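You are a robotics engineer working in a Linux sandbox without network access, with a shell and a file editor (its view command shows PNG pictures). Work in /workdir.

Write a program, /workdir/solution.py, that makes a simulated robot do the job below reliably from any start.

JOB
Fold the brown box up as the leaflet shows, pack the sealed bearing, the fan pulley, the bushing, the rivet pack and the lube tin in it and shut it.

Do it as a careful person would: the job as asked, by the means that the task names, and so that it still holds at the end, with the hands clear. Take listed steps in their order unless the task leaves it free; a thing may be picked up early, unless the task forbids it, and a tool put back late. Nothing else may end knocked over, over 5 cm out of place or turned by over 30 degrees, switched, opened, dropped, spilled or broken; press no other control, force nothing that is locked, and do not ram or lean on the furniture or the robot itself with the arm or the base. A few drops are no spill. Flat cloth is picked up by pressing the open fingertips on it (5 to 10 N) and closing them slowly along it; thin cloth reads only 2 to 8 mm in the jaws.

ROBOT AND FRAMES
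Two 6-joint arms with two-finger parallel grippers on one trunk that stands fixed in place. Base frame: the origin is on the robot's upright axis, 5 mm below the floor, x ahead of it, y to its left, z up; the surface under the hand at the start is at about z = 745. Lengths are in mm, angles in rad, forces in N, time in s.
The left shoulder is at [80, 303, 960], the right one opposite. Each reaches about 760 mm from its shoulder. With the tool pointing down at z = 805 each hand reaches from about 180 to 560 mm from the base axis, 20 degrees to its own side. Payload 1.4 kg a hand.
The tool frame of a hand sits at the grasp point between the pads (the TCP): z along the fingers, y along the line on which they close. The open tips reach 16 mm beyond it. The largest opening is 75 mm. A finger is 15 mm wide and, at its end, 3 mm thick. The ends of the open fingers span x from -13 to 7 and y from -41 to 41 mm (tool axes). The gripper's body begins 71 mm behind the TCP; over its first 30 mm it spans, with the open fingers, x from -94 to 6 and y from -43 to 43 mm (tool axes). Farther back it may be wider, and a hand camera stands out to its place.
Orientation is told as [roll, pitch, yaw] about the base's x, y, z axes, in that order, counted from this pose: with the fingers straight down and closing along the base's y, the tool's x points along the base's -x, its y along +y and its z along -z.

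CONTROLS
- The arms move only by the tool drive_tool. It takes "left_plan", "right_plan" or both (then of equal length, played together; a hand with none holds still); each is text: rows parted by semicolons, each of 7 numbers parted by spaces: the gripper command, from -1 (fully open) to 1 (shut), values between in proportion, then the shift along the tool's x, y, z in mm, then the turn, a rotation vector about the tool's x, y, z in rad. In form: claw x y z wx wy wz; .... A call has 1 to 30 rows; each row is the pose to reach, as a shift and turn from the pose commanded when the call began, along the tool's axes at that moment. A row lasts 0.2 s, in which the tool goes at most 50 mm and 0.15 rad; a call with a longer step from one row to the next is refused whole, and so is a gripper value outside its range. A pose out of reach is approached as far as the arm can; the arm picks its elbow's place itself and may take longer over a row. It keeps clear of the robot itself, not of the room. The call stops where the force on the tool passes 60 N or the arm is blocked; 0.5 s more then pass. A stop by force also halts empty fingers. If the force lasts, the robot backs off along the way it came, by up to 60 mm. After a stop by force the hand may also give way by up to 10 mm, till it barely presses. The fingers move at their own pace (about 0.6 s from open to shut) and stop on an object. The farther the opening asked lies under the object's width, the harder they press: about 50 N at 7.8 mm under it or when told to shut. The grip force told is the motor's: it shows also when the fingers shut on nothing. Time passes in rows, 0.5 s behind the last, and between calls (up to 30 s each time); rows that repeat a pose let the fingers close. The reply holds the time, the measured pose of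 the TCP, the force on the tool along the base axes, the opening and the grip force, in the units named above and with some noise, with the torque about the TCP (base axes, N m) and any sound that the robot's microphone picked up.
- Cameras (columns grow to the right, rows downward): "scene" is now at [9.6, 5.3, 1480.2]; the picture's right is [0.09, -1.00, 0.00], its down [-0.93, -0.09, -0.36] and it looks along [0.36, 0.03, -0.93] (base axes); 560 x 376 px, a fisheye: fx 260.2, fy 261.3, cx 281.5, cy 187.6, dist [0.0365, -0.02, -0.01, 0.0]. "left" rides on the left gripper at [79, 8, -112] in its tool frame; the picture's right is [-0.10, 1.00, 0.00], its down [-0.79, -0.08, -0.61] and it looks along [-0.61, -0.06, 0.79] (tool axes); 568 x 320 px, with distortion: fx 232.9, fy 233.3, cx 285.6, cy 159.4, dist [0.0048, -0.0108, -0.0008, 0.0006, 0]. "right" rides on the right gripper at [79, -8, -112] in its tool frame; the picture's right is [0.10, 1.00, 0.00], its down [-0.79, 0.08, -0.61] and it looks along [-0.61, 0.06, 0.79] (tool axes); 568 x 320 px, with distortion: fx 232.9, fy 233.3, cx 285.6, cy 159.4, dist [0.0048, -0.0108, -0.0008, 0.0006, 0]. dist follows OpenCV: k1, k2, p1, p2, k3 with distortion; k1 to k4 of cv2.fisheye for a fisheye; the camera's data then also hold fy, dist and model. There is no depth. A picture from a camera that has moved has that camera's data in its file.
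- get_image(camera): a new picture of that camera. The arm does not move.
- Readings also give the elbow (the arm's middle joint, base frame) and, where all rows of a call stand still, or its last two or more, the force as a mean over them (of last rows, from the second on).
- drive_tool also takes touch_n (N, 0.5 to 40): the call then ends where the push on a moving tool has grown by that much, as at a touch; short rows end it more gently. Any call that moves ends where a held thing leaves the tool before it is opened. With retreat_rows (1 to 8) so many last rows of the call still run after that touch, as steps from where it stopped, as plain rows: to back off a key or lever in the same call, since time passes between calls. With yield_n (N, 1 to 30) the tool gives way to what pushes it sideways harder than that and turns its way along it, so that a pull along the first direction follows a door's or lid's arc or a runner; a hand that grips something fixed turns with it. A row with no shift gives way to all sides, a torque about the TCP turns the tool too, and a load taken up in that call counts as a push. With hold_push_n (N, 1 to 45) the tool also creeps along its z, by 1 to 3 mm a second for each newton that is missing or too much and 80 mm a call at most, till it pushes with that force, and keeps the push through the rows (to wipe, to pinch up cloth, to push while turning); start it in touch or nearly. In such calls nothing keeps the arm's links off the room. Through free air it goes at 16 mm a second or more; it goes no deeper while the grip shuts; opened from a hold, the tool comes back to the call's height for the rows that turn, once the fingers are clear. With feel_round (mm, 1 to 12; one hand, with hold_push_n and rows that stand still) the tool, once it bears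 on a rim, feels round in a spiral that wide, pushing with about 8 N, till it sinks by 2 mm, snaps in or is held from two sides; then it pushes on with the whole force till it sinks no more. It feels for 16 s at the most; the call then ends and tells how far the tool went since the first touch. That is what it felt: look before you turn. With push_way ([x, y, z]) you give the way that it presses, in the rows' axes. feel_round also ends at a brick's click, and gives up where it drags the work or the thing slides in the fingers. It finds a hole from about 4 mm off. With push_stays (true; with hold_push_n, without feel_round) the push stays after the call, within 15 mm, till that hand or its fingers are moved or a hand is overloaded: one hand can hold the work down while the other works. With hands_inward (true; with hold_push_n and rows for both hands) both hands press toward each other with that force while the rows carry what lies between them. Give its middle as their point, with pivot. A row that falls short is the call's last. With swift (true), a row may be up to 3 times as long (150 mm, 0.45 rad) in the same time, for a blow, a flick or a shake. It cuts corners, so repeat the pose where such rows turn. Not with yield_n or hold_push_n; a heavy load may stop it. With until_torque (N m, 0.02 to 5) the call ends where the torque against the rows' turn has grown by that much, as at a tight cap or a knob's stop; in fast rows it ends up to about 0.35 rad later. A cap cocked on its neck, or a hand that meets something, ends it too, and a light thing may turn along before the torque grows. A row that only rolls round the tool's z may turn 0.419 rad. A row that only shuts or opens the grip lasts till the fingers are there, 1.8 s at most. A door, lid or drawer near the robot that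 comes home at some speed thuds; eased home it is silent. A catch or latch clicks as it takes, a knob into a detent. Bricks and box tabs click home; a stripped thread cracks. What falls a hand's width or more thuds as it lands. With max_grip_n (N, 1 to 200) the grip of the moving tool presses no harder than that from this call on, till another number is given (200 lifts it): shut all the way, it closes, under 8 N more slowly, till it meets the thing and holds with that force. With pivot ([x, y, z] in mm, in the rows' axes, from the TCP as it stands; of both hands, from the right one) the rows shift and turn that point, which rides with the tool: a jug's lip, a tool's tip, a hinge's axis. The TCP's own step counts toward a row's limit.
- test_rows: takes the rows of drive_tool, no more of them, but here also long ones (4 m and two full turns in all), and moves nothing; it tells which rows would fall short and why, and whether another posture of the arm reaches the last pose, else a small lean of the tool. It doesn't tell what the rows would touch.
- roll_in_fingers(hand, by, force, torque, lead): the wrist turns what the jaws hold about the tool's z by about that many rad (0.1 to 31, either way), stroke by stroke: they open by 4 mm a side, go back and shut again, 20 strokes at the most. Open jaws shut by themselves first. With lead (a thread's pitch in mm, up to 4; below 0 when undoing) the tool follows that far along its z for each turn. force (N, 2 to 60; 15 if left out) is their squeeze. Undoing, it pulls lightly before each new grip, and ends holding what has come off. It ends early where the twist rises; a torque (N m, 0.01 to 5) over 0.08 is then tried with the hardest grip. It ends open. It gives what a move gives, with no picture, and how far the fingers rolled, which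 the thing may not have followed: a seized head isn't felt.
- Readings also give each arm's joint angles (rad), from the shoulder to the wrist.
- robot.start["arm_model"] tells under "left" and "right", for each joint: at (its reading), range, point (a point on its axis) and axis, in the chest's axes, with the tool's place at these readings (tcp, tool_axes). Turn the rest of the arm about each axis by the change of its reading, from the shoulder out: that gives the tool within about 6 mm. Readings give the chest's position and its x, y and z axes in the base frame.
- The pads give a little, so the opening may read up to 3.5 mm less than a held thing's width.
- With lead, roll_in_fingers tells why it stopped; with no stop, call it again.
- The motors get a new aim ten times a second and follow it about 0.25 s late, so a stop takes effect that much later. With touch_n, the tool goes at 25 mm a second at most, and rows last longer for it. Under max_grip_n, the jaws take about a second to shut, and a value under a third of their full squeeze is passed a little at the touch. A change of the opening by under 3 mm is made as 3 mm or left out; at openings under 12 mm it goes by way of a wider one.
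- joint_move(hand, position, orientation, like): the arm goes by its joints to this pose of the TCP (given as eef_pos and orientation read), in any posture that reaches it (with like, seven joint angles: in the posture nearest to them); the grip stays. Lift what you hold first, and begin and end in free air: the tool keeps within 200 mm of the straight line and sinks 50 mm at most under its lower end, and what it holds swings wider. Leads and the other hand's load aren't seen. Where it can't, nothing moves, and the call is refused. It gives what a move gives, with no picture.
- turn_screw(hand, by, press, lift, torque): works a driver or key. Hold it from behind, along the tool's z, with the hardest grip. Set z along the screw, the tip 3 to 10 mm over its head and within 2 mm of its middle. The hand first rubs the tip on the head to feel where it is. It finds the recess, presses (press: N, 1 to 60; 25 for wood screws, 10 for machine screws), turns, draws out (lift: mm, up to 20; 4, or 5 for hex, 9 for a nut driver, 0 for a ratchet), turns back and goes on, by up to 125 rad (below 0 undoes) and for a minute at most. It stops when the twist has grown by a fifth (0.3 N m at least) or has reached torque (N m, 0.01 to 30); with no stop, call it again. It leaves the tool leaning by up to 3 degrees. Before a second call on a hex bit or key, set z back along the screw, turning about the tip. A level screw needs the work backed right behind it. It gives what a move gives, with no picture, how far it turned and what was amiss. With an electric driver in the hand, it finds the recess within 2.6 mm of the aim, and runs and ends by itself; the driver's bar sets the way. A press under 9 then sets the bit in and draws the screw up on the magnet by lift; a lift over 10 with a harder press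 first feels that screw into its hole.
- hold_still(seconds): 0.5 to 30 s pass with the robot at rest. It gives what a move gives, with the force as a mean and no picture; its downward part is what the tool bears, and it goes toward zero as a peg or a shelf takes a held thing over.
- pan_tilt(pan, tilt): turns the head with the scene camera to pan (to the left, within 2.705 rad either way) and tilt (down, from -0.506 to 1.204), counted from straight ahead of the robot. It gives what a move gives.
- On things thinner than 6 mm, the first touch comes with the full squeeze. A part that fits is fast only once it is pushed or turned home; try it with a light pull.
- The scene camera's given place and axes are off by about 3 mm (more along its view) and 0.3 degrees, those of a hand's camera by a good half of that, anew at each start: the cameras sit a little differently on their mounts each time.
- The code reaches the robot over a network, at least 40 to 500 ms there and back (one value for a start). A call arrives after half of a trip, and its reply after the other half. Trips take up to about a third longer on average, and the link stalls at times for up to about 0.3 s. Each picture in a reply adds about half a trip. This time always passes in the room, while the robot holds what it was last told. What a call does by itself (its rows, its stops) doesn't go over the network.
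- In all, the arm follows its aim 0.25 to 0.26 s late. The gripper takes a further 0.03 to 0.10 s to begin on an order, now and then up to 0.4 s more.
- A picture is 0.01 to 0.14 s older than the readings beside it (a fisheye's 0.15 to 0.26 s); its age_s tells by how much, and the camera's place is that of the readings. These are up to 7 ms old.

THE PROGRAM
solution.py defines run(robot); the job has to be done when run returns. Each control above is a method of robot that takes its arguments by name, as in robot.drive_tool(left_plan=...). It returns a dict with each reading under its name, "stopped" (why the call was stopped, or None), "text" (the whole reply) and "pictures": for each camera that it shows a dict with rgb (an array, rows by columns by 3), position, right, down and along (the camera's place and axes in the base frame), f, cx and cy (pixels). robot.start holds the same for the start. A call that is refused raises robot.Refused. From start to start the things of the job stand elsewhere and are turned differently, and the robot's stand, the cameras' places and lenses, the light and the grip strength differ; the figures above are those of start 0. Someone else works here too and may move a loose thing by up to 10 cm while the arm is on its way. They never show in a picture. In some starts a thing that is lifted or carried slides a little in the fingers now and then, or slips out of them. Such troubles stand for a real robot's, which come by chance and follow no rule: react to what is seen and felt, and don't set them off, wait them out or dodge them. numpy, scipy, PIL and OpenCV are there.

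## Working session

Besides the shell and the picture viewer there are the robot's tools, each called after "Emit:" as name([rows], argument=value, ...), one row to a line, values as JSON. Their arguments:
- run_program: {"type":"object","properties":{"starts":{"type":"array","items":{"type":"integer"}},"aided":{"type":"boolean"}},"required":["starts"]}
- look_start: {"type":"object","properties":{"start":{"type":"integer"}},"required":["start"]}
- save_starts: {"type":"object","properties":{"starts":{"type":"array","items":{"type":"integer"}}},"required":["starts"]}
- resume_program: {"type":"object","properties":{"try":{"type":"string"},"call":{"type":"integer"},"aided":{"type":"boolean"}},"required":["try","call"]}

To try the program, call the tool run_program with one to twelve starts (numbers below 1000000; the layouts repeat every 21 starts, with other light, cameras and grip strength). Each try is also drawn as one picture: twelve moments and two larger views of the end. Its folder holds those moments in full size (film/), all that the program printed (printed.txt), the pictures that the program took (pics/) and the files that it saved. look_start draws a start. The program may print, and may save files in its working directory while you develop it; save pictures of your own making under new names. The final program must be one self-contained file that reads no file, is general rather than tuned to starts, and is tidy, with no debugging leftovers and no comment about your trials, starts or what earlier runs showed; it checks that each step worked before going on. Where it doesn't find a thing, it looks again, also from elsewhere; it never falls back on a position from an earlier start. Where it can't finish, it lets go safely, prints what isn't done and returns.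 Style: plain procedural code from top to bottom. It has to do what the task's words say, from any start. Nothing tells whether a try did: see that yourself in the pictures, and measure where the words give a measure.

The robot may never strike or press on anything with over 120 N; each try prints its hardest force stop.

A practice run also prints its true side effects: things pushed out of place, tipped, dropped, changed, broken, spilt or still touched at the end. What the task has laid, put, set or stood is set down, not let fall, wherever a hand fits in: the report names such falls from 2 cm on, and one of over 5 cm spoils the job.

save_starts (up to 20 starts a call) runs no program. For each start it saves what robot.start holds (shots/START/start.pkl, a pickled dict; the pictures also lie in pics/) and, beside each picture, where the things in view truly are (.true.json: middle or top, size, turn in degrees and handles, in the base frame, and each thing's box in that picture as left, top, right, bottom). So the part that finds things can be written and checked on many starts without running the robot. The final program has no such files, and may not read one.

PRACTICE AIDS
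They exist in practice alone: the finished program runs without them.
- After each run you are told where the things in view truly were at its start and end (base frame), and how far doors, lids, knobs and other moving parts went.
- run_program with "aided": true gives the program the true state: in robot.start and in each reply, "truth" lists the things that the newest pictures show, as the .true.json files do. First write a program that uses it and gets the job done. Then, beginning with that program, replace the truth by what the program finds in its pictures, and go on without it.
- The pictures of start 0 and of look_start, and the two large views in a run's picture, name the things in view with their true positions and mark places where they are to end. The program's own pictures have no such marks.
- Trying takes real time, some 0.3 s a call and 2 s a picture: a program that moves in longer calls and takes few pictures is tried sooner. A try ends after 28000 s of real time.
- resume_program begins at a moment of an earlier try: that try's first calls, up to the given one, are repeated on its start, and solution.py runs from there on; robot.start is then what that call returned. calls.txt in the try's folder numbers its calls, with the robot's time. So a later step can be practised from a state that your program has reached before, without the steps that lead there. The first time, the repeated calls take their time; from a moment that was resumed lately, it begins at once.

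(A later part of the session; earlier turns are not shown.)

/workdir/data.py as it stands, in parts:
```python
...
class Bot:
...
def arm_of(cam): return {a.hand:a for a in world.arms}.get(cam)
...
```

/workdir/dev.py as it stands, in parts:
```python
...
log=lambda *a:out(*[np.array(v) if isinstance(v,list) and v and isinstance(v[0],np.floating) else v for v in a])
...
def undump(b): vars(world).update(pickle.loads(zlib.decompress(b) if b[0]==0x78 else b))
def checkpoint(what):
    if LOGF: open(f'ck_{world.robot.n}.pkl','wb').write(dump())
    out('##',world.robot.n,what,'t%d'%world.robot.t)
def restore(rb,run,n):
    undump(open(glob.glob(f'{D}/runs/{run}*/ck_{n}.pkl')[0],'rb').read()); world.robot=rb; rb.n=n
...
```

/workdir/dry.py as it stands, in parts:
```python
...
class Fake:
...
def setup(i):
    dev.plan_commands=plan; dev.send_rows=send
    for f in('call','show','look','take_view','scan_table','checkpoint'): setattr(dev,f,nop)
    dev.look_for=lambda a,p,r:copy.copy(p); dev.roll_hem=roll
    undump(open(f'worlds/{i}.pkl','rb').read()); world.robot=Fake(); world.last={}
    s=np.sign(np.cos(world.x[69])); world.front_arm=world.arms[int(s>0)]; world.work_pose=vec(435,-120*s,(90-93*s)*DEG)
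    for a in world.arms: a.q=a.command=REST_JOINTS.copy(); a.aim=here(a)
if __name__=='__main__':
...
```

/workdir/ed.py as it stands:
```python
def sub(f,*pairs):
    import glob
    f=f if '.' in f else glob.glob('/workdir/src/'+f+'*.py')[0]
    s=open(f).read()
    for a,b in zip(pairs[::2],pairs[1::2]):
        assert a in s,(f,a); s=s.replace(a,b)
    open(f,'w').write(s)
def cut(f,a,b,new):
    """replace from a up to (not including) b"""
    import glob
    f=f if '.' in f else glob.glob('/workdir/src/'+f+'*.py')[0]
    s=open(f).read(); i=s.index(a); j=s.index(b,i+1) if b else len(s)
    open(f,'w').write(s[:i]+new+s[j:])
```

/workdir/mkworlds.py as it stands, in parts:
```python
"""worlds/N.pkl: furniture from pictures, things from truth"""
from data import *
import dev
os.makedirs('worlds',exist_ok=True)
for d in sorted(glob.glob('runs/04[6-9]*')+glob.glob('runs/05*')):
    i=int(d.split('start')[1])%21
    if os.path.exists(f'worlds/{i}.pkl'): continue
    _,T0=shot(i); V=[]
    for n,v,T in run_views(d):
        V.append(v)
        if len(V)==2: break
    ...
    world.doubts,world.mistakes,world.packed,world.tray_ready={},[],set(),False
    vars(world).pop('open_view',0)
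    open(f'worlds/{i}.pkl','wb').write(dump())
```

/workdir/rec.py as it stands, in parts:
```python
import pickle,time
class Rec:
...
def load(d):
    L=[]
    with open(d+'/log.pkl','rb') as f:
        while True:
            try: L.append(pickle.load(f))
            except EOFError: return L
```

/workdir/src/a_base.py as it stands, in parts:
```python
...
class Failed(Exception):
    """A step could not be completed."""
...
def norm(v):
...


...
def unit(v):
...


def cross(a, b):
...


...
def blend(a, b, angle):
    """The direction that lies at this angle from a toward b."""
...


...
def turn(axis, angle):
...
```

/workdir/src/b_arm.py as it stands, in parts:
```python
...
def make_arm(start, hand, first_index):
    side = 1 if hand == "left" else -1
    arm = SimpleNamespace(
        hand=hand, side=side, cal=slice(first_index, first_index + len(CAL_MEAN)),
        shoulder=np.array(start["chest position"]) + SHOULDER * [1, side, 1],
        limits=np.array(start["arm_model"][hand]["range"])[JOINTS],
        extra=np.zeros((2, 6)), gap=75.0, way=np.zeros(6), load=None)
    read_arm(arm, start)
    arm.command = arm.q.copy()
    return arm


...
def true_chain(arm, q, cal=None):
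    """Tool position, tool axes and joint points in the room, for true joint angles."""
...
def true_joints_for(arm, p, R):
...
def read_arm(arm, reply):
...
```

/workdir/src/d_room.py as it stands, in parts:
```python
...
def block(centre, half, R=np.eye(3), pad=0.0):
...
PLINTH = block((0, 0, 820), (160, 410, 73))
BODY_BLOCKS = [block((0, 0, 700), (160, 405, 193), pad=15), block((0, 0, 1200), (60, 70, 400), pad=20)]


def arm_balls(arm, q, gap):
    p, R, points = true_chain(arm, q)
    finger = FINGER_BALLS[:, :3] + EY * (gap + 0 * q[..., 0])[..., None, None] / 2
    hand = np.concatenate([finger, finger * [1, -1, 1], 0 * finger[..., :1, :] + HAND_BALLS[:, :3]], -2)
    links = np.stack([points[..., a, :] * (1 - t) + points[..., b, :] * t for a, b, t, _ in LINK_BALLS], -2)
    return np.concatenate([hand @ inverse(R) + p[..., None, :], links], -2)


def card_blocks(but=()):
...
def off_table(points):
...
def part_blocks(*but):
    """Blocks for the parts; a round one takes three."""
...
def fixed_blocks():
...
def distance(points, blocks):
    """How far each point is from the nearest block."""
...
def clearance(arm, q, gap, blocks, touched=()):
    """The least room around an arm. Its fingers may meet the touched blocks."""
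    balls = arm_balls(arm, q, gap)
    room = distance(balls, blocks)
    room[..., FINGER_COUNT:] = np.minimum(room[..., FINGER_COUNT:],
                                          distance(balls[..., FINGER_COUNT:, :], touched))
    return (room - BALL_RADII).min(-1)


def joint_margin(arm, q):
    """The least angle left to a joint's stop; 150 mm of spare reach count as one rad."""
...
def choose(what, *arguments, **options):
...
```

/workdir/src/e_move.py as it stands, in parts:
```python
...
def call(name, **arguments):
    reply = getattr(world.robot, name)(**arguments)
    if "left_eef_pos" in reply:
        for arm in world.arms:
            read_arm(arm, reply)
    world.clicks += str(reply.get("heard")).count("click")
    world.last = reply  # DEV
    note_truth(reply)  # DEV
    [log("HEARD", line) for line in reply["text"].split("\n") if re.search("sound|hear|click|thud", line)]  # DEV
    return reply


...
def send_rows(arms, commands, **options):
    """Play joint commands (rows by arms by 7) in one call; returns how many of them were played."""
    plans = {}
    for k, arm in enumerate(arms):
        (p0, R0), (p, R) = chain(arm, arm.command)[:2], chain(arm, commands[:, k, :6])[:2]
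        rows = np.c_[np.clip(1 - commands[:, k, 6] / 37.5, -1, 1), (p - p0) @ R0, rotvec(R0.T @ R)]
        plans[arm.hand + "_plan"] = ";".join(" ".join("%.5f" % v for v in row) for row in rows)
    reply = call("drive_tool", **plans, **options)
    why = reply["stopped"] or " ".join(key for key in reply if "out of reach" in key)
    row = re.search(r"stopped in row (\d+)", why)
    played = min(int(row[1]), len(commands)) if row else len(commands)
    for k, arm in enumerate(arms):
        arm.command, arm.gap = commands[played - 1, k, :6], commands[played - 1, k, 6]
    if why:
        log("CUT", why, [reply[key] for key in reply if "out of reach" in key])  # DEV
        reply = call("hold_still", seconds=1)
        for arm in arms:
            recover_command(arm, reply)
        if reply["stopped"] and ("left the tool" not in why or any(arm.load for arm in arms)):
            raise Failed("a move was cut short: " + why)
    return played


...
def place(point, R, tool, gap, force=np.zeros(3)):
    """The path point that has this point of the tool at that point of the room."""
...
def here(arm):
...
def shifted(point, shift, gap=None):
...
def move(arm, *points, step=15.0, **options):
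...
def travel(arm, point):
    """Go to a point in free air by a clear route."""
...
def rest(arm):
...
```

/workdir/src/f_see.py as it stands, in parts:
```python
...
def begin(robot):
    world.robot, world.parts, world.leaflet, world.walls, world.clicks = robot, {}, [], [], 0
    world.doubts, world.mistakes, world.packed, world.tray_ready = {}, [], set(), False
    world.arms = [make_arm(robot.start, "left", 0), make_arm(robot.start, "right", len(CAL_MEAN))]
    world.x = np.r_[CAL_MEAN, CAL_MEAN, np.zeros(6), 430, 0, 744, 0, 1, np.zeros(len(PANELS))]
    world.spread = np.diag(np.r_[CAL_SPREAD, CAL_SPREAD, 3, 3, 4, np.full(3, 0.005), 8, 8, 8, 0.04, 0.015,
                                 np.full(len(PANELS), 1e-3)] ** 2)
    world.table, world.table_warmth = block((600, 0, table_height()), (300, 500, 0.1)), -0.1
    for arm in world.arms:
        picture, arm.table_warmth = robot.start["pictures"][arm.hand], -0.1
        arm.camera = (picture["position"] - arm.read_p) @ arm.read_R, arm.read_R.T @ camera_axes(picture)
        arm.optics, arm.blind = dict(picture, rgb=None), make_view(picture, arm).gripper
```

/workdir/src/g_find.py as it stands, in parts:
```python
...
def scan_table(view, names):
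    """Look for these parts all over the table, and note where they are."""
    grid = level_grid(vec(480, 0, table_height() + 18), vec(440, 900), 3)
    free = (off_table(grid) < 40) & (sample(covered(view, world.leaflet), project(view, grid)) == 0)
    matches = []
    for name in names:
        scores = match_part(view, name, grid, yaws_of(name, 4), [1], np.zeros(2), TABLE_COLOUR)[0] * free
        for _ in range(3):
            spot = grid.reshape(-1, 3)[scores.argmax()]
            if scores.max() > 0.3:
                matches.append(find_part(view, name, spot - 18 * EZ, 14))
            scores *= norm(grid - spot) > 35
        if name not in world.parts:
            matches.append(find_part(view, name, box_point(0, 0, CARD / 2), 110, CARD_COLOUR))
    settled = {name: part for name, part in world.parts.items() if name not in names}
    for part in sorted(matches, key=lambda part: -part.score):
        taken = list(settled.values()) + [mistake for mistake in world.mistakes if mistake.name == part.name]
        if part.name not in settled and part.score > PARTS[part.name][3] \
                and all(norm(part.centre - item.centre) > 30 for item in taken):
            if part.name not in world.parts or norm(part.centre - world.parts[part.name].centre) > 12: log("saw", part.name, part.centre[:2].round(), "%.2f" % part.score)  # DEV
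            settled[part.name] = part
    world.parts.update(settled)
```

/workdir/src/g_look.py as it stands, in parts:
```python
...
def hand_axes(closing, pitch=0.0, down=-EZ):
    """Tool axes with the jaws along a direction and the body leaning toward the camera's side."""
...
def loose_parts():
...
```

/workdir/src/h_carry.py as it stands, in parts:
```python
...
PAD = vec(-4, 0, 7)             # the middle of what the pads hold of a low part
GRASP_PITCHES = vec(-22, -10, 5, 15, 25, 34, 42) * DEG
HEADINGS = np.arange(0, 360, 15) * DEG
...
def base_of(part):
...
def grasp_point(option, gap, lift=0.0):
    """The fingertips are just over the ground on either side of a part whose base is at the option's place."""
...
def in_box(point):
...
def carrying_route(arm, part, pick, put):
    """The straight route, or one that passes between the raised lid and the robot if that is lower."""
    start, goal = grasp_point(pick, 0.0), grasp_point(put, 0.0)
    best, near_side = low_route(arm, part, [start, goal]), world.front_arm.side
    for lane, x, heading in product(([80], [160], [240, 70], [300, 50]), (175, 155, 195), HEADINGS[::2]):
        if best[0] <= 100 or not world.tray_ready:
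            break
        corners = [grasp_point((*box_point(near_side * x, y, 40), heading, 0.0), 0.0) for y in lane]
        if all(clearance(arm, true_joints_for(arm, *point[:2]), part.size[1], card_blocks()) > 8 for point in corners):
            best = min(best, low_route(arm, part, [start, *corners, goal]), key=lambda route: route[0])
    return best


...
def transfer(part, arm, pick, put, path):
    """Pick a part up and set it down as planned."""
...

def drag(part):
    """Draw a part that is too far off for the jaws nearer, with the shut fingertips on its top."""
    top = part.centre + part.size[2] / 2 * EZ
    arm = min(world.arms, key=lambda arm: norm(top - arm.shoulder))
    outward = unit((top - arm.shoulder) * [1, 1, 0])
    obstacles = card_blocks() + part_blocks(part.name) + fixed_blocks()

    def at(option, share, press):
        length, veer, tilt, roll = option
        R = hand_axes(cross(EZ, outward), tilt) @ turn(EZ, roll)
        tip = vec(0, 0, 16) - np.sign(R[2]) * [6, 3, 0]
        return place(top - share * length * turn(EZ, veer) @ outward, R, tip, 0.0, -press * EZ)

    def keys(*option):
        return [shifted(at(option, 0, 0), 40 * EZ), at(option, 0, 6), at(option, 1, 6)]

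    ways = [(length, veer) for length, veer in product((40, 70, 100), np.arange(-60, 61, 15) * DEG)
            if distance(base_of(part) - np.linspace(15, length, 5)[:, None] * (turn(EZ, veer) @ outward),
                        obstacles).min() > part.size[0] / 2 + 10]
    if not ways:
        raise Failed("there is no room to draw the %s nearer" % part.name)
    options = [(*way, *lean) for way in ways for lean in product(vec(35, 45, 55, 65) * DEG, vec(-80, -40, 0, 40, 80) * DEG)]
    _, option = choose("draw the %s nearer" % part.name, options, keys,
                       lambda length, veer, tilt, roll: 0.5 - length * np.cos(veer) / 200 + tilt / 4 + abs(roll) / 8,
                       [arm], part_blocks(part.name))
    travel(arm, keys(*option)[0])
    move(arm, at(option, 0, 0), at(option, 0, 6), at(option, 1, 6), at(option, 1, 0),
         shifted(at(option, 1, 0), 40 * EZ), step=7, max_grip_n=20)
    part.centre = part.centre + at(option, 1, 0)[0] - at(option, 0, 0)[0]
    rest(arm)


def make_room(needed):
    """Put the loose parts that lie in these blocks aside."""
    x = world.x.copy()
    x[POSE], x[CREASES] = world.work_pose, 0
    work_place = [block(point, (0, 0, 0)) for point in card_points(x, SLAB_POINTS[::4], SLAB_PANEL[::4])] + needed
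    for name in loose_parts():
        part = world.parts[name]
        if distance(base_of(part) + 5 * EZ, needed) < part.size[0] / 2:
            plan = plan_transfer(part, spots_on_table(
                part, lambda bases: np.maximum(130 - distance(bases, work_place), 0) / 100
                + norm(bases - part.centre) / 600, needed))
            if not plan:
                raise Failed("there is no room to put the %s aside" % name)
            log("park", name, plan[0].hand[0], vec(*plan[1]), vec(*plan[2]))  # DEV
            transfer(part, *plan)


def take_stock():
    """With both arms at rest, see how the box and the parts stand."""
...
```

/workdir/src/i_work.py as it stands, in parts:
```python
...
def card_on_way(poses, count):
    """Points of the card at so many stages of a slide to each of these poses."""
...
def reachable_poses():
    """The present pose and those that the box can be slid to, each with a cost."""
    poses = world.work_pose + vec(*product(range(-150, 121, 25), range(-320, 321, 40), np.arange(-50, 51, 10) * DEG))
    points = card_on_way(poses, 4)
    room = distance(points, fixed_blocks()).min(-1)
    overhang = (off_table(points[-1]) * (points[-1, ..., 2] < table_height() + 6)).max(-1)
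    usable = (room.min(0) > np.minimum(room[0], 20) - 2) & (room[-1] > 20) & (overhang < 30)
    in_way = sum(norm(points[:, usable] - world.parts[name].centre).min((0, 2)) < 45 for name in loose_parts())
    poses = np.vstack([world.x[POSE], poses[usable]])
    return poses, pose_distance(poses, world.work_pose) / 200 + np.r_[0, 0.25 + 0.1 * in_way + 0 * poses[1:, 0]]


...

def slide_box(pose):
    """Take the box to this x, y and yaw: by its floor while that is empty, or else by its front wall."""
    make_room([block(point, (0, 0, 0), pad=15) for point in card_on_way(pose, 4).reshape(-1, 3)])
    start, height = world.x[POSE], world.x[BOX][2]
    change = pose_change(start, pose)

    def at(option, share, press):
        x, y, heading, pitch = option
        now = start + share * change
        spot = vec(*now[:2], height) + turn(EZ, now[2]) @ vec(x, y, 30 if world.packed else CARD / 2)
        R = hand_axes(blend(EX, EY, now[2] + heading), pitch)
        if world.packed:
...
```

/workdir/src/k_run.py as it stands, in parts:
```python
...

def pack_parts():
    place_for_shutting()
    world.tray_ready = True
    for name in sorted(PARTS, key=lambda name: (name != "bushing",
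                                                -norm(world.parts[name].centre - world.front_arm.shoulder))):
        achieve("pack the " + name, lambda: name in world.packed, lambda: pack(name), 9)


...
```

```bash
cd /workdir && python - <<'E'
from ed import *
sub('h_carry','(175, 155, 195)','(165, 185)','''                raise Failed("there is no room to put the %s aside" % name)
''','''                world.unmovable.add(name)
                return False
''','''            transfer(part, *plan)

''','''            transfer(part, *plan)
    return True

''','Put the loose parts that lie in these blocks aside.','Put the loose parts that lie in these blocks aside; returns whether that could be done.')
sub('f_see','world.doubts, world.mistakes, world.packed, world.tray_ready = {}, [], set(), False','world.doubts, world.mistakes, world.tray_ready = {}, [], False\n    world.packed, world.unmovable = set(), set()')
sub('mkworlds.py',"    vars(world).pop","    world.unmovable=set(); vars(world).pop")
sub('dry.py',"world.robot=Fake();","world.robot=Fake(); world.unmovable=set();")
sub('i_work','''    in_way = sum(norm(points[:, usable] - world.parts[name].centre).min((0, 2)) < 45 for name in loose_parts())
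''','''    in_way = sum((norm(points[1:, usable] - world.parts[name].centre).min((0, 2)) < 52)
                 * (20 if name in world.unmovable else 0.1) for name in loose_parts())
''','0.25 + 0.1 * in_way','0.2 + in_way','''    make_room([block(point, (0, 0, 0), pad=15) for point in card_on_way(pose, 4).reshape(-1, 3)])
''','','''        slide_box(pose)
''','''        if make_room([block(point, (0, 0, 0), pad=15) for point in card_on_way(pose, 4)[1:].reshape(-1, 3)]):
            slide_box(pose)
''','for _ in range(3):\n        pose = best_pose','for _ in range(4):\n        pose = best_pose')
sub('k_run','''def pack_parts():
''','''def pack_parts():
    world.work_pose[0] = 450
''')
E
cat > t7.py <<'E'
import dry,dev,sys
from dry import *
setup(1); undump(open('worlds/1_fold_lid.pkl','rb').read()); world.tray_ready=True
part=world.parts['fan pulley']; print(part.centre); arm=world.arms[1]
for p in vec(-30,-22,-10,5,15,25):
    o=[]
    for h in HEADINGS:
        q=np.array([true_joints_for(arm,*grasp_point((*base_of(part),h,p*DEG),0,l)[:2]) for l in (0,65)])
        if joint_margin(arm,q).min()>.05: o.append('%d:%d/%d'%(h/DEG,*clearance(arm,q,75.,BODY_BLOCKS)))
    print(p,*o)
E
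python t7.py; grep -h "robot's body" runs/*/printed.txt | wc -l
```

```text
[ 220.  -195.   739.5]
-30.0 0:-22/-22 14:-11/-11 29:2/2 45:7/7 59:5/14 75:3/23 90:3/33 105:3/23 119:5/14 135:7/7 150:2/2 165:-11/-11 180:-22/-22 195:-47/-47 210:-66/-66 225:-78/-78 239:-83/-83 255:-86/-80
-22.0 0:-22/-22 14:-13/-13 29:-1/-1 45:-7/7 59:-13/14 75:-17/23 90:-18/29 105:-17/23 119:-13/14 135:-7/7 150:-1/-1 165:-13/-13 180:-22/-22 195:-45/-45 210:-64/-64 225:-75/-74 239:-79/-74 255:-79/-74
-10.0 0:-22/-22 14:-17/-17 29:-15/-8 45:-29/3 59:-40/15 75:-47/15 90:-49/15 105:-47/15 119:-40/15 135:-29/3 150:-15/-8 165:-17/-17 180:-22/-22 195:-43/-43 210:-58/-54 225:-68/-54 239:-71/-54 255:-66/-54
5.0 14:-21/-21 29:-32/-17 45:-53/-9 59:-69/-6 75:-71/-6 90:-71/-6 105:-71/-6 119:-69/-6 135:-53/-9 150:-32/-17 165:-21/-21 180:-22/-22 195:-38/-32 210:-49/-32 225:-55/-32 239:-55/-32
15.0 14:-24/-24 29:-41/-24 45:-67/-24 59:-86/-24 75:-89/-24 90:-89/-24 105:-89/-24 119:-86/-24 135:-67/-24 150:-41/-24 165:-24/-24 180:-22/-22 195:-34/-26 210:-42/-25 225:-45/-21
25.0 29:-49/-45 45:-77/-45 59:-99/-45 75:-110/-45 90:-110/-45 150:-49/-45 165:-27/-27 180:-22/-22 195:-30/-22 210:-34/-19 225:-33/-12
9
```

```bash
cd /workdir && python - <<'E'
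from ed import *
sub('d_room','''def arm_balls(arm, q, gap):
    p, R, points = true_chain(arm, q)''','''def arm_balls(arm, q, gap, cal=None):
    p, R, points = true_chain(arm, q, cal)''')
from data import *
raw=[block((0, 0, 700), (160, 405, 193)), block((0, 0, 1200), (60, 70, 400))]
for d in sorted(glob.glob('runs/0*')):
    if not os.path.exists(d+'/log.pkl') or "robot's body" not in open(d+'/printed.txt').read()+(open(d+'/log.txt').read() if os.path.exists(d+'/log.txt') else ''): continue
    L=rec.load(d); begin(Bot(pickle.load(open('shots/0/start.pkl','rb'))))
    for i,(name,k,r,note) in enumerate(L):
        t=[(kk,v) for kk,v in r.items() if 'out of reach' in kk and 'body' in str(v)]
        if t and name=='drive_tool':
            a=arm_of(t[0][0].split()[0]); o=[]
            for rr in ([x[2] for x in L[:i] if 'left_eef_pos' in x[2]][-1],r):
                read_arm(a,rr); b=arm_balls(a,a.q,a.read_gap,0*CAL_MEAN); c=distance(b,raw)-BALL_RADII; j=c.argmin(); o+=[j,c[j].round(),b[j].round()]
            print(d[5:8],i,a.hand,t[0][1][:14],t[0][1][-34:],*o,a.q)
E
```

```text
007 14 right row 15 (row 15 dy; short by 6.0 mm and 0.035 rad) 0 111.0 [ 257. -414.  957.] 6 30.0 [ 193. -140.  919.] [ 0.9  0.   2.3  0.8  1.5 -0.7]
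007 16 right row 2 (row 2:  body; short by 6.0 mm and 0.0 rad) 23 1.0 [181. -68. 891.] 23 2.0 [182. -68. 882.] [ 0.9  0.2  2.4  0.4  1.5 -0.7]
007 17 right row 1 (row 1:  y; short by 11.0 mm and 0.035 rad) 23 2.0 [182. -68. 882.] 23 2.0 [182. -68. 883.] [ 0.9  0.2  2.4  0.4  1.5 -0.7]
007 18 right row 1 (row 1:  y; short by 11.0 mm and 0.035 rad) 23 2.0 [182. -68. 883.] 23 2.0 [182. -68. 883.] [ 0.9  0.2  2.4  0.4  1.5 -0.7]
007 19 right row 1 (row 1:  y; short by 14.0 mm and 0.035 rad) 23 2.0 [182. -68. 883.] 23 2.0 [182. -68. 883.] [ 0.9  0.2  2.4  0.4  1.5 -0.7]
007 20 right row 1 (row 1:  y; short by 17.0 mm and 0.035 rad) 23 2.0 [182. -68. 883.] 23 2.0 [182. -68. 883.] [ 0.9  0.2  2.4  0.4  1.5 -0.7]
007 22 right row 1 (row 1:  y; short by 13.0 mm and 0.035 rad) 23 2.0 [182. -68. 883.] 23 2.0 [182. -68. 883.] [ 0.9  0.2  2.4  0.4  1.5 -0.7]
007 23 right row 1 (row 1:  y; short by 13.0 mm and 0.035 rad) 23 2.0 [182. -68. 883.] 23 2.0 [182. -68. 883.] [ 0.9  0.2  2.4  0.4  1.5 -0.7]
032 98 left row 17 (row 17 dy; short by 5.0 mm and 0.017 rad) 35 107.0 [ 168.  191. 1188.] 0 84.0 [222. 288. 957.] [-0.  -0.7  2.4  1.1  1.5  0.2]
048 19 left row 1 (row 1:  y; short by 11.0 mm and 0.017 rad) 3 46.0 [212. 200. 910.] 3 47.0 [212. 200. 914.] [ 0.4 -0.6  2.7  0.5  1.1  0.4]
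```

```bash
cd /workdir && python - <<'E'
from ed import *
sub('b_arm','''    read_arm(arm, start)
    arm.command''','''    arm.limits[1, 0] = -0.58                            # farther back, the upper arm meets the trunk
    read_arm(arm, start)
    arm.command''')
sub('d_room','''    room = distance(balls, blocks)
''','''    as_read = arm_balls(arm, q - world.x[arm.cal][ZERO], gap, 0 * CAL_MEAN)
    room = np.minimum(distance(balls, blocks), distance(as_read, BODY_BLOCKS))
''','pad=15), block','pad=8), block')
sub('h_carry','vec(-22, -10, 5,','vec(-33, -22, -10, 5,')
cut('h_carry','def drag','def make_room','''def drag(part):
    """Slide a part that the jaws cannot take to a handier distance, with the shut fingertips on its top."""
    top = part.centre + part.size[2] / 2 * EZ
    arm = min(world.arms, key=lambda arm: norm(top - arm.shoulder))
    outward = (top - arm.shoulder) * [1, 1, 0]
    obstacles = card_blocks() + part_blocks(part.name) + fixed_blocks()

    def at(option, share, press):
        length, heading, tilt, roll = option
        R = hand_axes(unit(cross(EZ, outward)), tilt) @ turn(EZ, roll)
        tip = vec(0, 0, 16) - np.sign(R[2]) * [6, 3, 0]
        return place(top + share * length * blend(EX, EY, heading), R, tip, 0.0, -press * EZ)

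    def keys(*option):
        return [shifted(at(option, 0, 0), 40 * EZ), at(option, 0, 6), at(option, 1, 6)]

    def cost(length, heading, tilt, roll):
        gain = abs(norm(outward) - 430) - abs(norm(outward + length * blend(EX, EY, heading)) - 430)
        return (100 - gain) / 200 + abs(tilt) / 4 + abs(roll) / 8

    options = []
    for length, heading in product((40, 70, 100), HEADINGS):
        way = base_of(part) + np.linspace(15, length, 5)[:, None] * blend(EX, EY, heading)
        if cost(length, heading, 0, 0) < 0.4 and distance(way, obstacles).min() > part.size[0] / 2 + 10 \\
                and off_table(way[-1] + 50 * blend(EX, EY, HEADINGS)).max() < 1:
            options += product([length], [heading], vec(-20, 10, 40, 52, 64) * DEG, vec(-80, -40, 0, 40, 80) * DEG)
    if not options or in_box(part.centre):
        raise Failed("there is no room to move the " + part.name)
    _, option = choose("draw the %s nearer" % part.name, options, keys, cost, [arm], part_blocks(part.name))
    travel(arm, keys(*option)[0])
    move(arm, at(option, 0, 0), at(option, 0, 6), at(option, 1, 6), at(option, 1, 0),
         shifted(at(option, 1, 0), 40 * EZ), step=7, max_grip_n=20)
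    part.centre = part.centre + option[0] * blend(EX, EY, option[1])
    rest(arm)


''')
sub('dry.py',"a.aim=here(a)","a.aim=here(a); a.limits[1,0]=-.58")
E
export OMP_NUM_THREADS=1; (timeout 570 python dry.py 1 3 5 6 > v/d1.txt & (timeout 570 python dry.py 10 7 8 9) > v/d2.txt; wait); cat v/d1.txt v/d2.txt
```

```text
1 @410,120,183 park:rl park:ll l0.6 @435,120,183 l0.9 l1.0 l1.0 @385,80,173 park:fr r0.7 @385,120,183 l0.7 l0.4 r0.8 | @435,120,183 l1.0 l0.6 l0.6 | @410,80,183 r0.7 r0.7 r1.0 r0.5 r-0.1 | @450,120,183 pack:br ^172 pack:sr ^122 pack:fr pack:rl pack:ll | | calls 394 cpu 102
3 r0.8 @385,-80,-3 park:fr park:br r0.8 r0.5 r1.0 r0.5 l0.8 l0.4 r0.4 | r1.0 r0.6 @435,-120,-3 r0.6 | l0.9 @410,-80,-3 l0.7 l1.0 l0.5 l-0.1 | @450,-120,-3 pack:br ^122 pack:ll drag ^172 pack:rl pack:sr pack:fr | | calls 369 cpu 99
5 @435,-40,6 park:br r0.8 @410,-120,6 r0.4 r1.0 r1.0 @410,-40,-3 r0.7 l0.8 l0.4 l0.4 | @435,-120,-3 r0.5 park:sr r0.6 r0.6 | l0.9 @410,-80,-3 l0.7 l1.0 l0.5 l-0.1 | @450,-120,-3 pack:br ^122 pack:ll ^122 pack:rl pack:fr pack:sr | | calls 378 cpu 99
6 @410,-80,-23 park:fr r1.0 @410,-120,-3 r0.6 r1.0 r1.0 r0.4 l0.8 @385,-80,6 l0.7 @385,-120,-3 r0.7 | @435,-120,-3 r1.0 park:br r0.6 r0.6 | l0.9 @410,-80,-3 l0.7 l1.0 l0.5 l-0.1 | @450,-120,-3 pack:br ^122 pack:ll ^122 pack:rl pack:sr pack:fr | | calls 385 cpu 95
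10 r0.6 @435,-200,-32 @410,-320,-23 r0.9 r1.0 r1.0 @485,-360,6 r0.7 r1.0 @435,-360,-13 r0.7 r0.7 | r1.0 !fold the front wall: the arms have no room to raise the front wall EXC Failed('could not fold the front wall')  calls 154 cpu 25
7 r1.0 @410,-120,-3 park:rl r0.6 r1.0 r1.0 r0.4 l0.8 @385,-80,6 l0.7 @385,-120,-3 r0.7 | @435,-120,-3 r1.0 r0.6 r0.6 | l0.9 @410,-80,-3 l0.7 l1.0 l0.5 l-0.3 | @450,-120,-3 pack:br pack:rl ^122 pack:ll pack:fr pack:sr | | calls 369 cpu 98
8 r0.9 @410,-120,-3 park:ll r0.6 r1.0 r1.0 r0.4 l0.8 l0.1 r0.4 | r1.0 r0.6 r0.6 | l0.8 l0.5 l0.5 park:rl l0.4 l-0.1 | pack:br pack:rl ^282 pack:ll pack:sr pack:fr | | calls 347 cpu 90
9 @460,-80,6 park:sr park:fr @435,80,6 park:rl @460,-80,6 r0.8 @435,-120,6 r-0.1 r1.0 r0.7 @460,-80,-3 r0.7 l0.8 @410,-40,6 l0.7 l0.4 | @460,-120,-3 r1.0 @435,-80,6 r0.7 @435,-120,-3 r0.6 | l0.9 @460,-120,6 l0.6 l1.0 @435,-80,-3 l0.6 l-0.1 | drag pack:br pack:rl ^172 pack:ll pack:fr pack:sr | | calls 416 cpu 96
```

```bash
cd /workdir && cat > exp.py <<'E'
import dev
from dev import *
def run(rb):
    dev.run(rb); checkpoint('end')
E
```

```text
(no output)
```

Emit:
run_program(starts=[39,43,45,49], aided=true)

```text
start 39: the program ran to its end; ended at 1002 s after 438 calls; force stops 0; side effects: none; picture: runs/049_start39/film.png
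truly, at the start (base frame, mm): brown box middle [380.0, -100.0, 742.0], turned 5.0 degrees; sealed bearing middle [631.0, -260.0, 748.0], turned 115.0 degrees; brown box inside top [380.0, -98.0, 743.0], turned 5.0 degrees; fan pulley middle [410.0, -363.0, 751.0], turned 34.0 degrees; bushing middle [295.0, -346.0, 749.0], turned -121.0 degrees; rivet pack middle [462.0, 314.0, 750.0], turned -128.0 degrees; lube tin middle [443.0, 445.0, 750.0], turned -180.0 degrees; brown box lid middle [361.0, 125.0, 742.0], turned to 0.0 degrees (shut 90.0, open 0.0); brown box left lid wing middle [246.0, 119.0, 742.0], turned to 0.0 degrees (shut 90.0, open 0.0); brown box back wall middle [371.0, 15.0, 742.0], turned to -0.0 degrees (shut 90.0, open 0.0); brown box left back ear middle [246.0, 4.0, 742.0], turned to 0.0 degrees (shut 90.0, open 0.0); brown box lid flap middle [352.0, 231.0, 742.0], turned to 0.0 degrees (shut 90.0, open 0.0); brown box right lid wing middle [476.0, 138.0, 742.0], turned to 0.0 degrees (shut 90.0, open 0.0); brown box right back ear middle [496.0, 25.0, 742.0], turned to 0.0 degrees (shut 90.0, open 0.0); brown box left side middle [255.0, -111.0, 742.0], turned to 0.0 degrees (shut 90.0, open 0.0); brown box right side middle [506.0, -90.0, 742.0], turned to 0.0 degrees (shut 90.0, open 0.0)
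truly, at the end (base frame, mm): brown box middle [424.0, -107.0, 742.0], turned -2.0 degrees; sealed bearing middle [631.0, -260.0, 748.0], turned 115.0 degrees; brown box inside top [424.0, -105.0, 743.0], turned -2.0 degrees; fan pulley middle [410.0, -363.0, 751.0], turned 34.0 degrees; bushing middle [295.0, -346.0, 749.0], turned -121.0 degrees; rivet pack middle [462.0, 314.0, 750.0], turned -128.0 degrees; lube tin middle [443.0, 445.0, 750.0], turned -180.0 degrees; brown box left front ear middle [342.0, -197.0, 772.0], turned to 80.7 degrees (shut 90.0, open 0.0); brown box inner wall middle [420.0, -230.0, 785.0], turned to 72.7 degrees (shut 90.0, open 0.0); brown box left lid wing middle [317.0, 127.0, 742.0], turned to 0.0 degrees (shut 90.0, open 0.0); brown box left side middle [318.0, -103.0, 765.0], turned to 77.0 degrees (shut 90.0, open 0.0); brown box front wall middle [420.0, -221.0, 752.0], turned to 23.8 degrees (shut 90.0, open 0.0); brown box lid flap middle [437.0, 225.0, 742.0], turned to 0.1 degrees (shut 90.0, open 0.0); brown box right front ear middle [498.0, -201.0, 771.0], turned to 84.2 degrees (shut 90.0, open 0.0); brown box lid middle [433.0, 119.0, 742.0], turned to -0.0 degrees (shut 90.0, open 0.0); brown box left back ear middle [347.0, -16.0, 771.0], turned to 90.3 degrees (shut 90.0, open 0.0)
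truly, parts that move: brown box lid turns from 90 (shut) to 0 (open) degrees: 0 at the start, 0 to 2.3 on the way, -0 at the end; brown box left lid wing turns from 90 (shut) to 0 (open) degrees: 0 at the start, 0 to 0 on the way, 0 at the end; brown box back wall turns from 90 (shut) to 0 (open) degrees: -0 at the start, -1.1 to 1.7 on the way, -0 at the end; brown box left back ear turns from 90 (shut) to 0 (open) degrees: 0 at the start, -5.2 to 154.6 on the way, 90.3 at the end; brown box lid flap turns from 90 (shut) to 0 (open) degrees: 0 at the start, 0 to 0.1 on the way, 0.1 at the end; brown box right lid wing turns from 90 (shut) to 0 (open) degrees: 0 at the start, 0 to 0.3 on the way, 0.3 at the end; brown box right back ear turns from 90 (shut) to 0 (open) degrees: 0 at the start, -6.1 to 158.4 on the way, 90.6 at the end; brown box left side turns from 90 (shut) to 0 (open) degrees: 0 at the start, 0 to 137 on the way, 77 at the end
Stopped, could not lock the inner wall. Not done: folding the front wall, folding the back wall and lid, packing the parts, shutting the box.

start 43: the program ran to its end; ended at 388 s after 175 calls; force stops 0; side effects: none; picture: runs/049_start43/film.png
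truly, at the start (base frame, mm): brown box middle [468.0, -57.0, 733.0], turned 175.0 degrees; brown box inside top [468.0, -58.0, 735.0], turned 175.0 degrees; fan pulley middle [220.0, -195.0, 743.0], turned -76.0 degrees; bushing middle [302.0, -420.0, 740.0], turned 161.0 degrees; rivet pack middle [491.0, 331.0, 743.0], turned -155.0 degrees; lube tin middle [322.0, 203.0, 742.0], turned -17.0 degrees; brown box right lid wing middle [334.0, -276.0, 733.0], turned to 0.0 degrees (shut 90.0, open 0.0); brown box right back ear middle [334.0, -161.0, 733.0], turned to 0.0 degrees (shut 90.0, open 0.0); brown box lid middle [450.0, -282.0, 733.0], turned to 0.0 degrees (shut 90.0, open 0.0); brown box back wall middle [459.0, -172.0, 733.0], turned to -0.0 degrees (shut 90.0, open 0.0); brown box right side middle [343.0, -46.0, 733.0], turned to 0.0 degrees (shut 90.0, open 0.0); brown box lid flap middle [441.0, -388.0, 733.0], turned to 0.0 degrees (shut 90.0, open 0.0); brown box left lid wing middle [565.0, -295.0, 733.0], turned to 0.0 degrees (shut 90.0, open 0.0); brown box left back ear middle [584.0, -182.0, 733.0], turned to 0.0 degrees (shut 90.0, open 0.0); brown box right front ear middle [353.0, 71.0, 733.0], turned to -0.0 degrees (shut 90.0, open 0.0); brown box left side middle [594.0, -67.0, 733.0], turned to 0.0 degrees (shut 90.0, open 0.0)
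truly, at the end (base frame, mm): brown box middle [435.0, 60.0, 733.0], turned 178.0 degrees; sealed bearing middle [652.0, -416.0, 740.0], turned 12.0 degrees; brown box inside top [435.0, 58.0, 735.0], turned 178.0 degrees; fan pulley middle [220.0, -195.0, 743.0], turned -76.0 degrees; bushing middle [302.0, -420.0, 740.0], turned 161.0 degrees; rivet pack middle [573.0, 397.0, 743.0], turned -180.0 degrees; lube tin middle [376.0, 420.0, 743.0], turned 164.0 degrees; brown box right lid wing middle [310.0, -165.0, 734.0], turned to 0.0 degrees (shut 90.0, open 0.0); brown box right front ear middle [315.0, 182.0, 734.0], turned to 0.0 degrees (shut 90.0, open 0.0); brown box lid flap middle [422.0, -272.0, 734.0], turned to 0.0 degrees (shut 90.0, open 0.0); brown box lid middle [426.0, -166.0, 733.0], turned to -0.0 degrees (shut 90.0, open 0.0); brown box inner wall middle [442.0, 230.0, 734.0], turned to 0.0 degrees (shut 90.0, open 0.0); brown box wall top middle [441.0, 203.0, 734.0], turned to 0.0 degrees (shut 90.0, open 0.0); brown box right back ear middle [305.0, -50.0, 734.0], turned to 0.0 degrees (shut 90.0, open 0.0); brown box right side middle [310.0, 65.0, 734.0], turned to 0.0 degrees (shut 90.0, open 0.0); brown box front wall middle [440.0, 176.0, 734.0], turned to 0.0 degrees (shut 90.0, open 0.0)
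truly, parts that move: brown box right lid wing turns from 90 (shut) to 0 (open) degrees: 0 at the start, 0 to 0 on the way, 0 at the end; brown box right back ear turns from 90 (shut) to 0 (open) degrees: 0 at the start, 0 to 0 on the way, 0 at the end; brown box lid turns from 90 (shut) to 0 (open) degrees: 0 at the start, 0 to 0 on the way, -0 at the end; brown box back wall turns from 90 (shut) to 0 (open) degrees: -0 at the start, -0.1 to -0 on the way, -0 at the end; brown box right side turns from 90 (shut) to 0 (open) degrees: 0 at the start, 0 to 0 on the way, 0 at the end; brown box lid flap turns from 90 (shut) to 0 (open) degrees: 0 at the start, 0 to 0 on the way, 0 at the end; brown box left lid wing turns from 90 (shut) to 0 (open) degrees: 0 at the start, 0 to 0 on the way, 0 at the end; brown box left back ear turns from 90 (shut) to 0 (open) degrees: 0 at the start, 0 to 0 on the way, 0 at the end
fold the left side: the rivet pack slipped from the jaws
fold the left side: the jaws did not get the lube tin
fold the left side: the arms have no room to fold the left side
fold the left side: the arms have no room to fold the left side
Stopped, could not fold the left side. Not done: folding the sides and ears, folding the front wall, folding the back wall and lid, packing the parts, shutting the box.

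start 45: the program ran to its end; ended at 1426 s after 669 calls; force stops 0; side effects: none; picture: runs/049_start45/film.png
truly, at the start (base frame, mm): brown box middle [429.0, 8.0, 743.0], turned -15.0 degrees; sealed bearing middle [442.0, -344.0, 750.0], turned 105.0 degrees; brown box inside top [429.0, 10.0, 745.0], turned -15.0 degrees; fan pulley middle [350.0, -216.0, 753.0], turned 54.0 degrees; bushing middle [439.0, -233.0, 751.0], turned -102.0 degrees; rivet pack middle [650.0, 190.0, 753.0], turned 104.0 degrees; lube tin middle [411.0, 428.0, 751.0], turned -175.0 degrees; brown box left back ear middle [337.0, 151.0, 743.0], turned to 0.0 degrees (shut 90.0, open 0.0); brown box left front ear middle [278.0, -74.0, 743.0], turned to 0.0 degrees (shut 90.0, open 0.0); brown box inner wall middle [386.0, -157.0, 743.0], turned to 0.0 degrees (shut 90.0, open 0.0); brown box left side middle [307.0, 40.0, 743.0], turned to 0.0 degrees (shut 90.0, open 0.0); brown box wall top middle [393.0, -131.0, 743.0], turned to 0.0 degrees (shut 90.0, open 0.0); brown box front wall middle [400.0, -104.0, 743.0], turned to -0.0 degrees (shut 90.0, open 0.0); brown box back wall middle [458.0, 120.0, 743.0], turned to -0.0 degrees (shut 90.0, open 0.0); brown box left lid wing middle [375.0, 259.0, 743.0], turned to 0.0 degrees (shut 90.0, open 0.0); brown box lid middle [486.0, 227.0, 743.0], turned to 0.0 degrees (shut 90.0, open 0.0)
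truly, at the end (base frame, mm): brown box wall top middle [440.0, -201.0, 792.0], turned to 80.1 degrees (shut 90.0, open 0.0); brown box left side middle [340.0, -110.0, 767.0], turned to 89.5 degrees (shut 90.0, open 0.0); brown box left lid wing middle [346.0, -107.0, 774.0], turned to 94.1 degrees (shut 90.0, open 0.0); brown box front wall middle [440.0, -204.0, 767.0], turned to 89.5 degrees (shut 90.0, open 0.0); brown box lid flap middle [440.0, -192.0, 774.0], turned to 87.7 degrees (shut 90.0, open 0.0); brown box inner wall middle [440.0, -197.0, 769.0], turned to 99.0 degrees (shut 90.0, open 0.0); brown box lid middle [442.0, -105.0, 793.0], turned to 91.8 degrees (shut 90.0, open 0.0); brown box left back ear middle [368.0, -22.0, 768.0], turned to 89.4 degrees (shut 90.0, open 0.0); brown box back wall middle [443.0, -19.0, 767.0], turned to 87.3 degrees (shut 90.0, open 0.0); brown box right side middle [543.0, -114.0, 767.0], turned to 89.5 degrees (shut 90.0, open 0.0)
truly, parts that move: brown box left back ear turns from 90 (shut) to 0 (open) degrees: 0 at the start, -6.1 to 153 on the way, 89.4 at the end; brown box left front ear turns from 90 (shut) to 0 (open) degrees: 0 at the start, -6.1 to 144.3 on the way, 89.6 at the end; brown box inner wall turns from 90 (shut) to 0 (open) degrees: 0 at the start, 0 to 125.8 on the way, 99 at the end; brown box left side turns from 90 (shut) to 0 (open) degrees: 0 at the start, 0 to 137.5 on the way, 89.5 at the end; brown box wall top turns from 90 (shut) to 0 (open) degrees: 0 at the start, -1.2 to 82.5 on the way, 80.1 at the end; brown box front wall turns from 90 (shut) to 0 (open) degrees: -0 at the start, -0.9 to 91.5 on the way, 89.5 at the end; brown box back wall turns from 90 (shut) to 0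 (open) degrees: -0 at the start, -1 to 90.5 on the way, 87.3 at the end; brown box left lid wing turns from 90 (shut) to 0 (open) degrees: 0 at the start, 0 to 158.6 on the way, 94.1 at the end
pack the bushing: the bushing is not where it was put

start 49: the program ran to its end; ended at 1546 s after 708 calls; force stops 0; side effects: none; picture: runs/049_start49/film.png
truly, at the start (base frame, mm): brown box middle [455.0, -88.0, 734.0], turned -21.0 degrees; sealed bearing middle [279.0, -386.0, 741.0], turned 58.0 degrees; brown box inside top [456.0, -86.0, 736.0], turned -21.0 degrees; fan pulley middle [470.0, -399.0, 743.0], turned 59.0 degrees; bushing middle [198.0, -451.0, 741.0], turned 135.0 degrees; rivet pack middle [345.0, 198.0, 743.0], turned 91.0 degrees; lube tin middle [466.0, 329.0, 742.0], turned 138.0 degrees; brown box inner wall middle [394.0, -246.0, 734.0], turned to 0.0 degrees (shut 90.0, open 0.0); brown box wall top middle [404.0, -221.0, 734.0], turned to -0.0 degrees (shut 90.0, open 0.0); brown box front wall middle [413.0, -196.0, 734.0], turned to -0.0 degrees (shut 90.0, open 0.0); brown box left side middle [338.0, -43.0, 734.0], turned to 0.0 degrees (shut 90.0, open 0.0); brown box left back ear middle [380.0, 65.0, 734.0], turned to 0.0 degrees (shut 90.0, open 0.0); brown box right front ear middle [530.0, -243.0, 734.0], turned to -0.0 degrees (shut 90.0, open 0.0); brown box left front ear middle [296.0, -152.0, 734.0], turned to -0.0 degrees (shut 90.0, open 0.0); brown box left lid wing middle [430.0, 168.0, 734.0], turned to 0.0 degrees (shut 90.0, open 0.0); brown box back wall middle [497.0, 20.0, 734.0], turned to -0.0 degrees (shut 90.0, open 0.0)
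truly, at the end (base frame, mm): brown box middle [443.0, -100.0, 734.0], turned -21.0 degrees; sealed bearing middle [279.0, -386.0, 741.0], turned 58.0 degrees; brown box inside top [444.0, -98.0, 736.0], turned -21.0 degrees; fan pulley middle [470.0, -399.0, 743.0], turned 59.0 degrees; bushing middle [198.0, -451.0, 741.0], turned 135.0 degrees; rivet pack middle [373.0, 424.0, 743.0], turned -60.0 degrees; lube tin middle [466.0, 329.0, 742.0], turned 138.0 degrees; brown box left front ear middle [302.0, -171.0, 758.0], turned to -0.7 degrees (shut 90.0, open 0.0); brown box inner wall middle [382.0, -259.0, 734.0], turned to -0.0 degrees (shut 90.0, open 0.0); brown box wall top middle [391.0, -234.0, 734.0], turned to -0.0 degrees (shut 90.0, open 0.0); brown box front wall middle [401.0, -208.0, 734.0], turned to 0.0 degrees (shut 90.0, open 0.0); brown box left lid wing middle [418.0, 156.0, 734.0], turned to 0.0 degrees (shut 90.0, open 0.0); brown box left side middle [345.0, -62.0, 758.0], turned to 80.8 degrees (shut 90.0, open 0.0); brown box left back ear middle [386.0, 46.0, 758.0], turned to -0.7 degrees (shut 90.0, open 0.0); brown box right front ear middle [518.0, -255.0, 734.0], turned to 0.0 degrees (shut 90.0, open 0.0); brown box lid flap middle [563.0, 210.0, 734.0], turned to 0.0 degrees (shut 90.0, open 0.0)
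truly, parts that move: brown box inner wall turns from 90 (shut) to 0 (open) degrees: 0 at the start, 0 to 0 on the way, -0 at the end; brown box wall top turns from 90 (shut) to 0 (open) degrees: -0 at the start, -0 to -0 on the way, -0 at the end; brown box front wall turns from 90 (shut) to 0 (open) degrees: -0 at the start, -0 to -0 on the way, 0 at the end; brown box left side turns from 90 (shut) to 0 (open) degrees: 0 at the start, 0 to 136.8 on the way, 80.8 at the end; brown box left back ear turns from 90 (shut) to 0 (open) degrees: 0 at the start, -4.7 to 0 on the way, -0.7 at the end; brown box right front ear turns from 90 (shut) to 0 (open) degrees: -0 at the start, -0 to -0 on the way, 0 at the end; brown box left front ear turns from 90 (shut) to 0 (open) degrees: -0 at the start, -4.7 to -0 on the way, -0.7 at the end; brown box left lid wing turns from 90 (shut) to 0 (open) degrees: 0 at the start, 0 to 0 on the way, 0 at the end
Stopped, could not fold the right side. Not done: folding the sides and ears, folding the front wall, folding the back wall and lid, packing the parts, shutting the box.
```

```bash
cd /workdir; wc runs/049*/log.txt; grep -h "^##\|TROUBLE\|CUT\|POOR\|EXC" runs/049*39/log.txt | cut -c1-100 | tr '\n' ';'
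```

```text
  119   837  5101 runs/049_start39/log.txt
   65   395  2197 runs/049_start43/log.txt
  219  1546  9099 runs/049_start45/log.txt
  133   932  5441 runs/049_start49/log.txt
  536  3710 21838 total
## 50 fold the left side t102;## 122 fold the right side t235;## 166 fold the left front ear t317;## 185 fold the right front ear t363;## 204 fold the left back ear t410;## 258 fold the left back ear t558;## 276 fold the right back ear t600;## 294 fold the right back ear t642;## 312 lift the inner wall t685;## 328 fold the front wall t710;## 351 lock the inner wall t756;POOR 0.67;## 380 lock the inner wall t836;POOR 0.67;POOR 0.59;## 409 lock the inner wall t919;POOR 0.66;POOR 0.59;## 438 end t1001;
```

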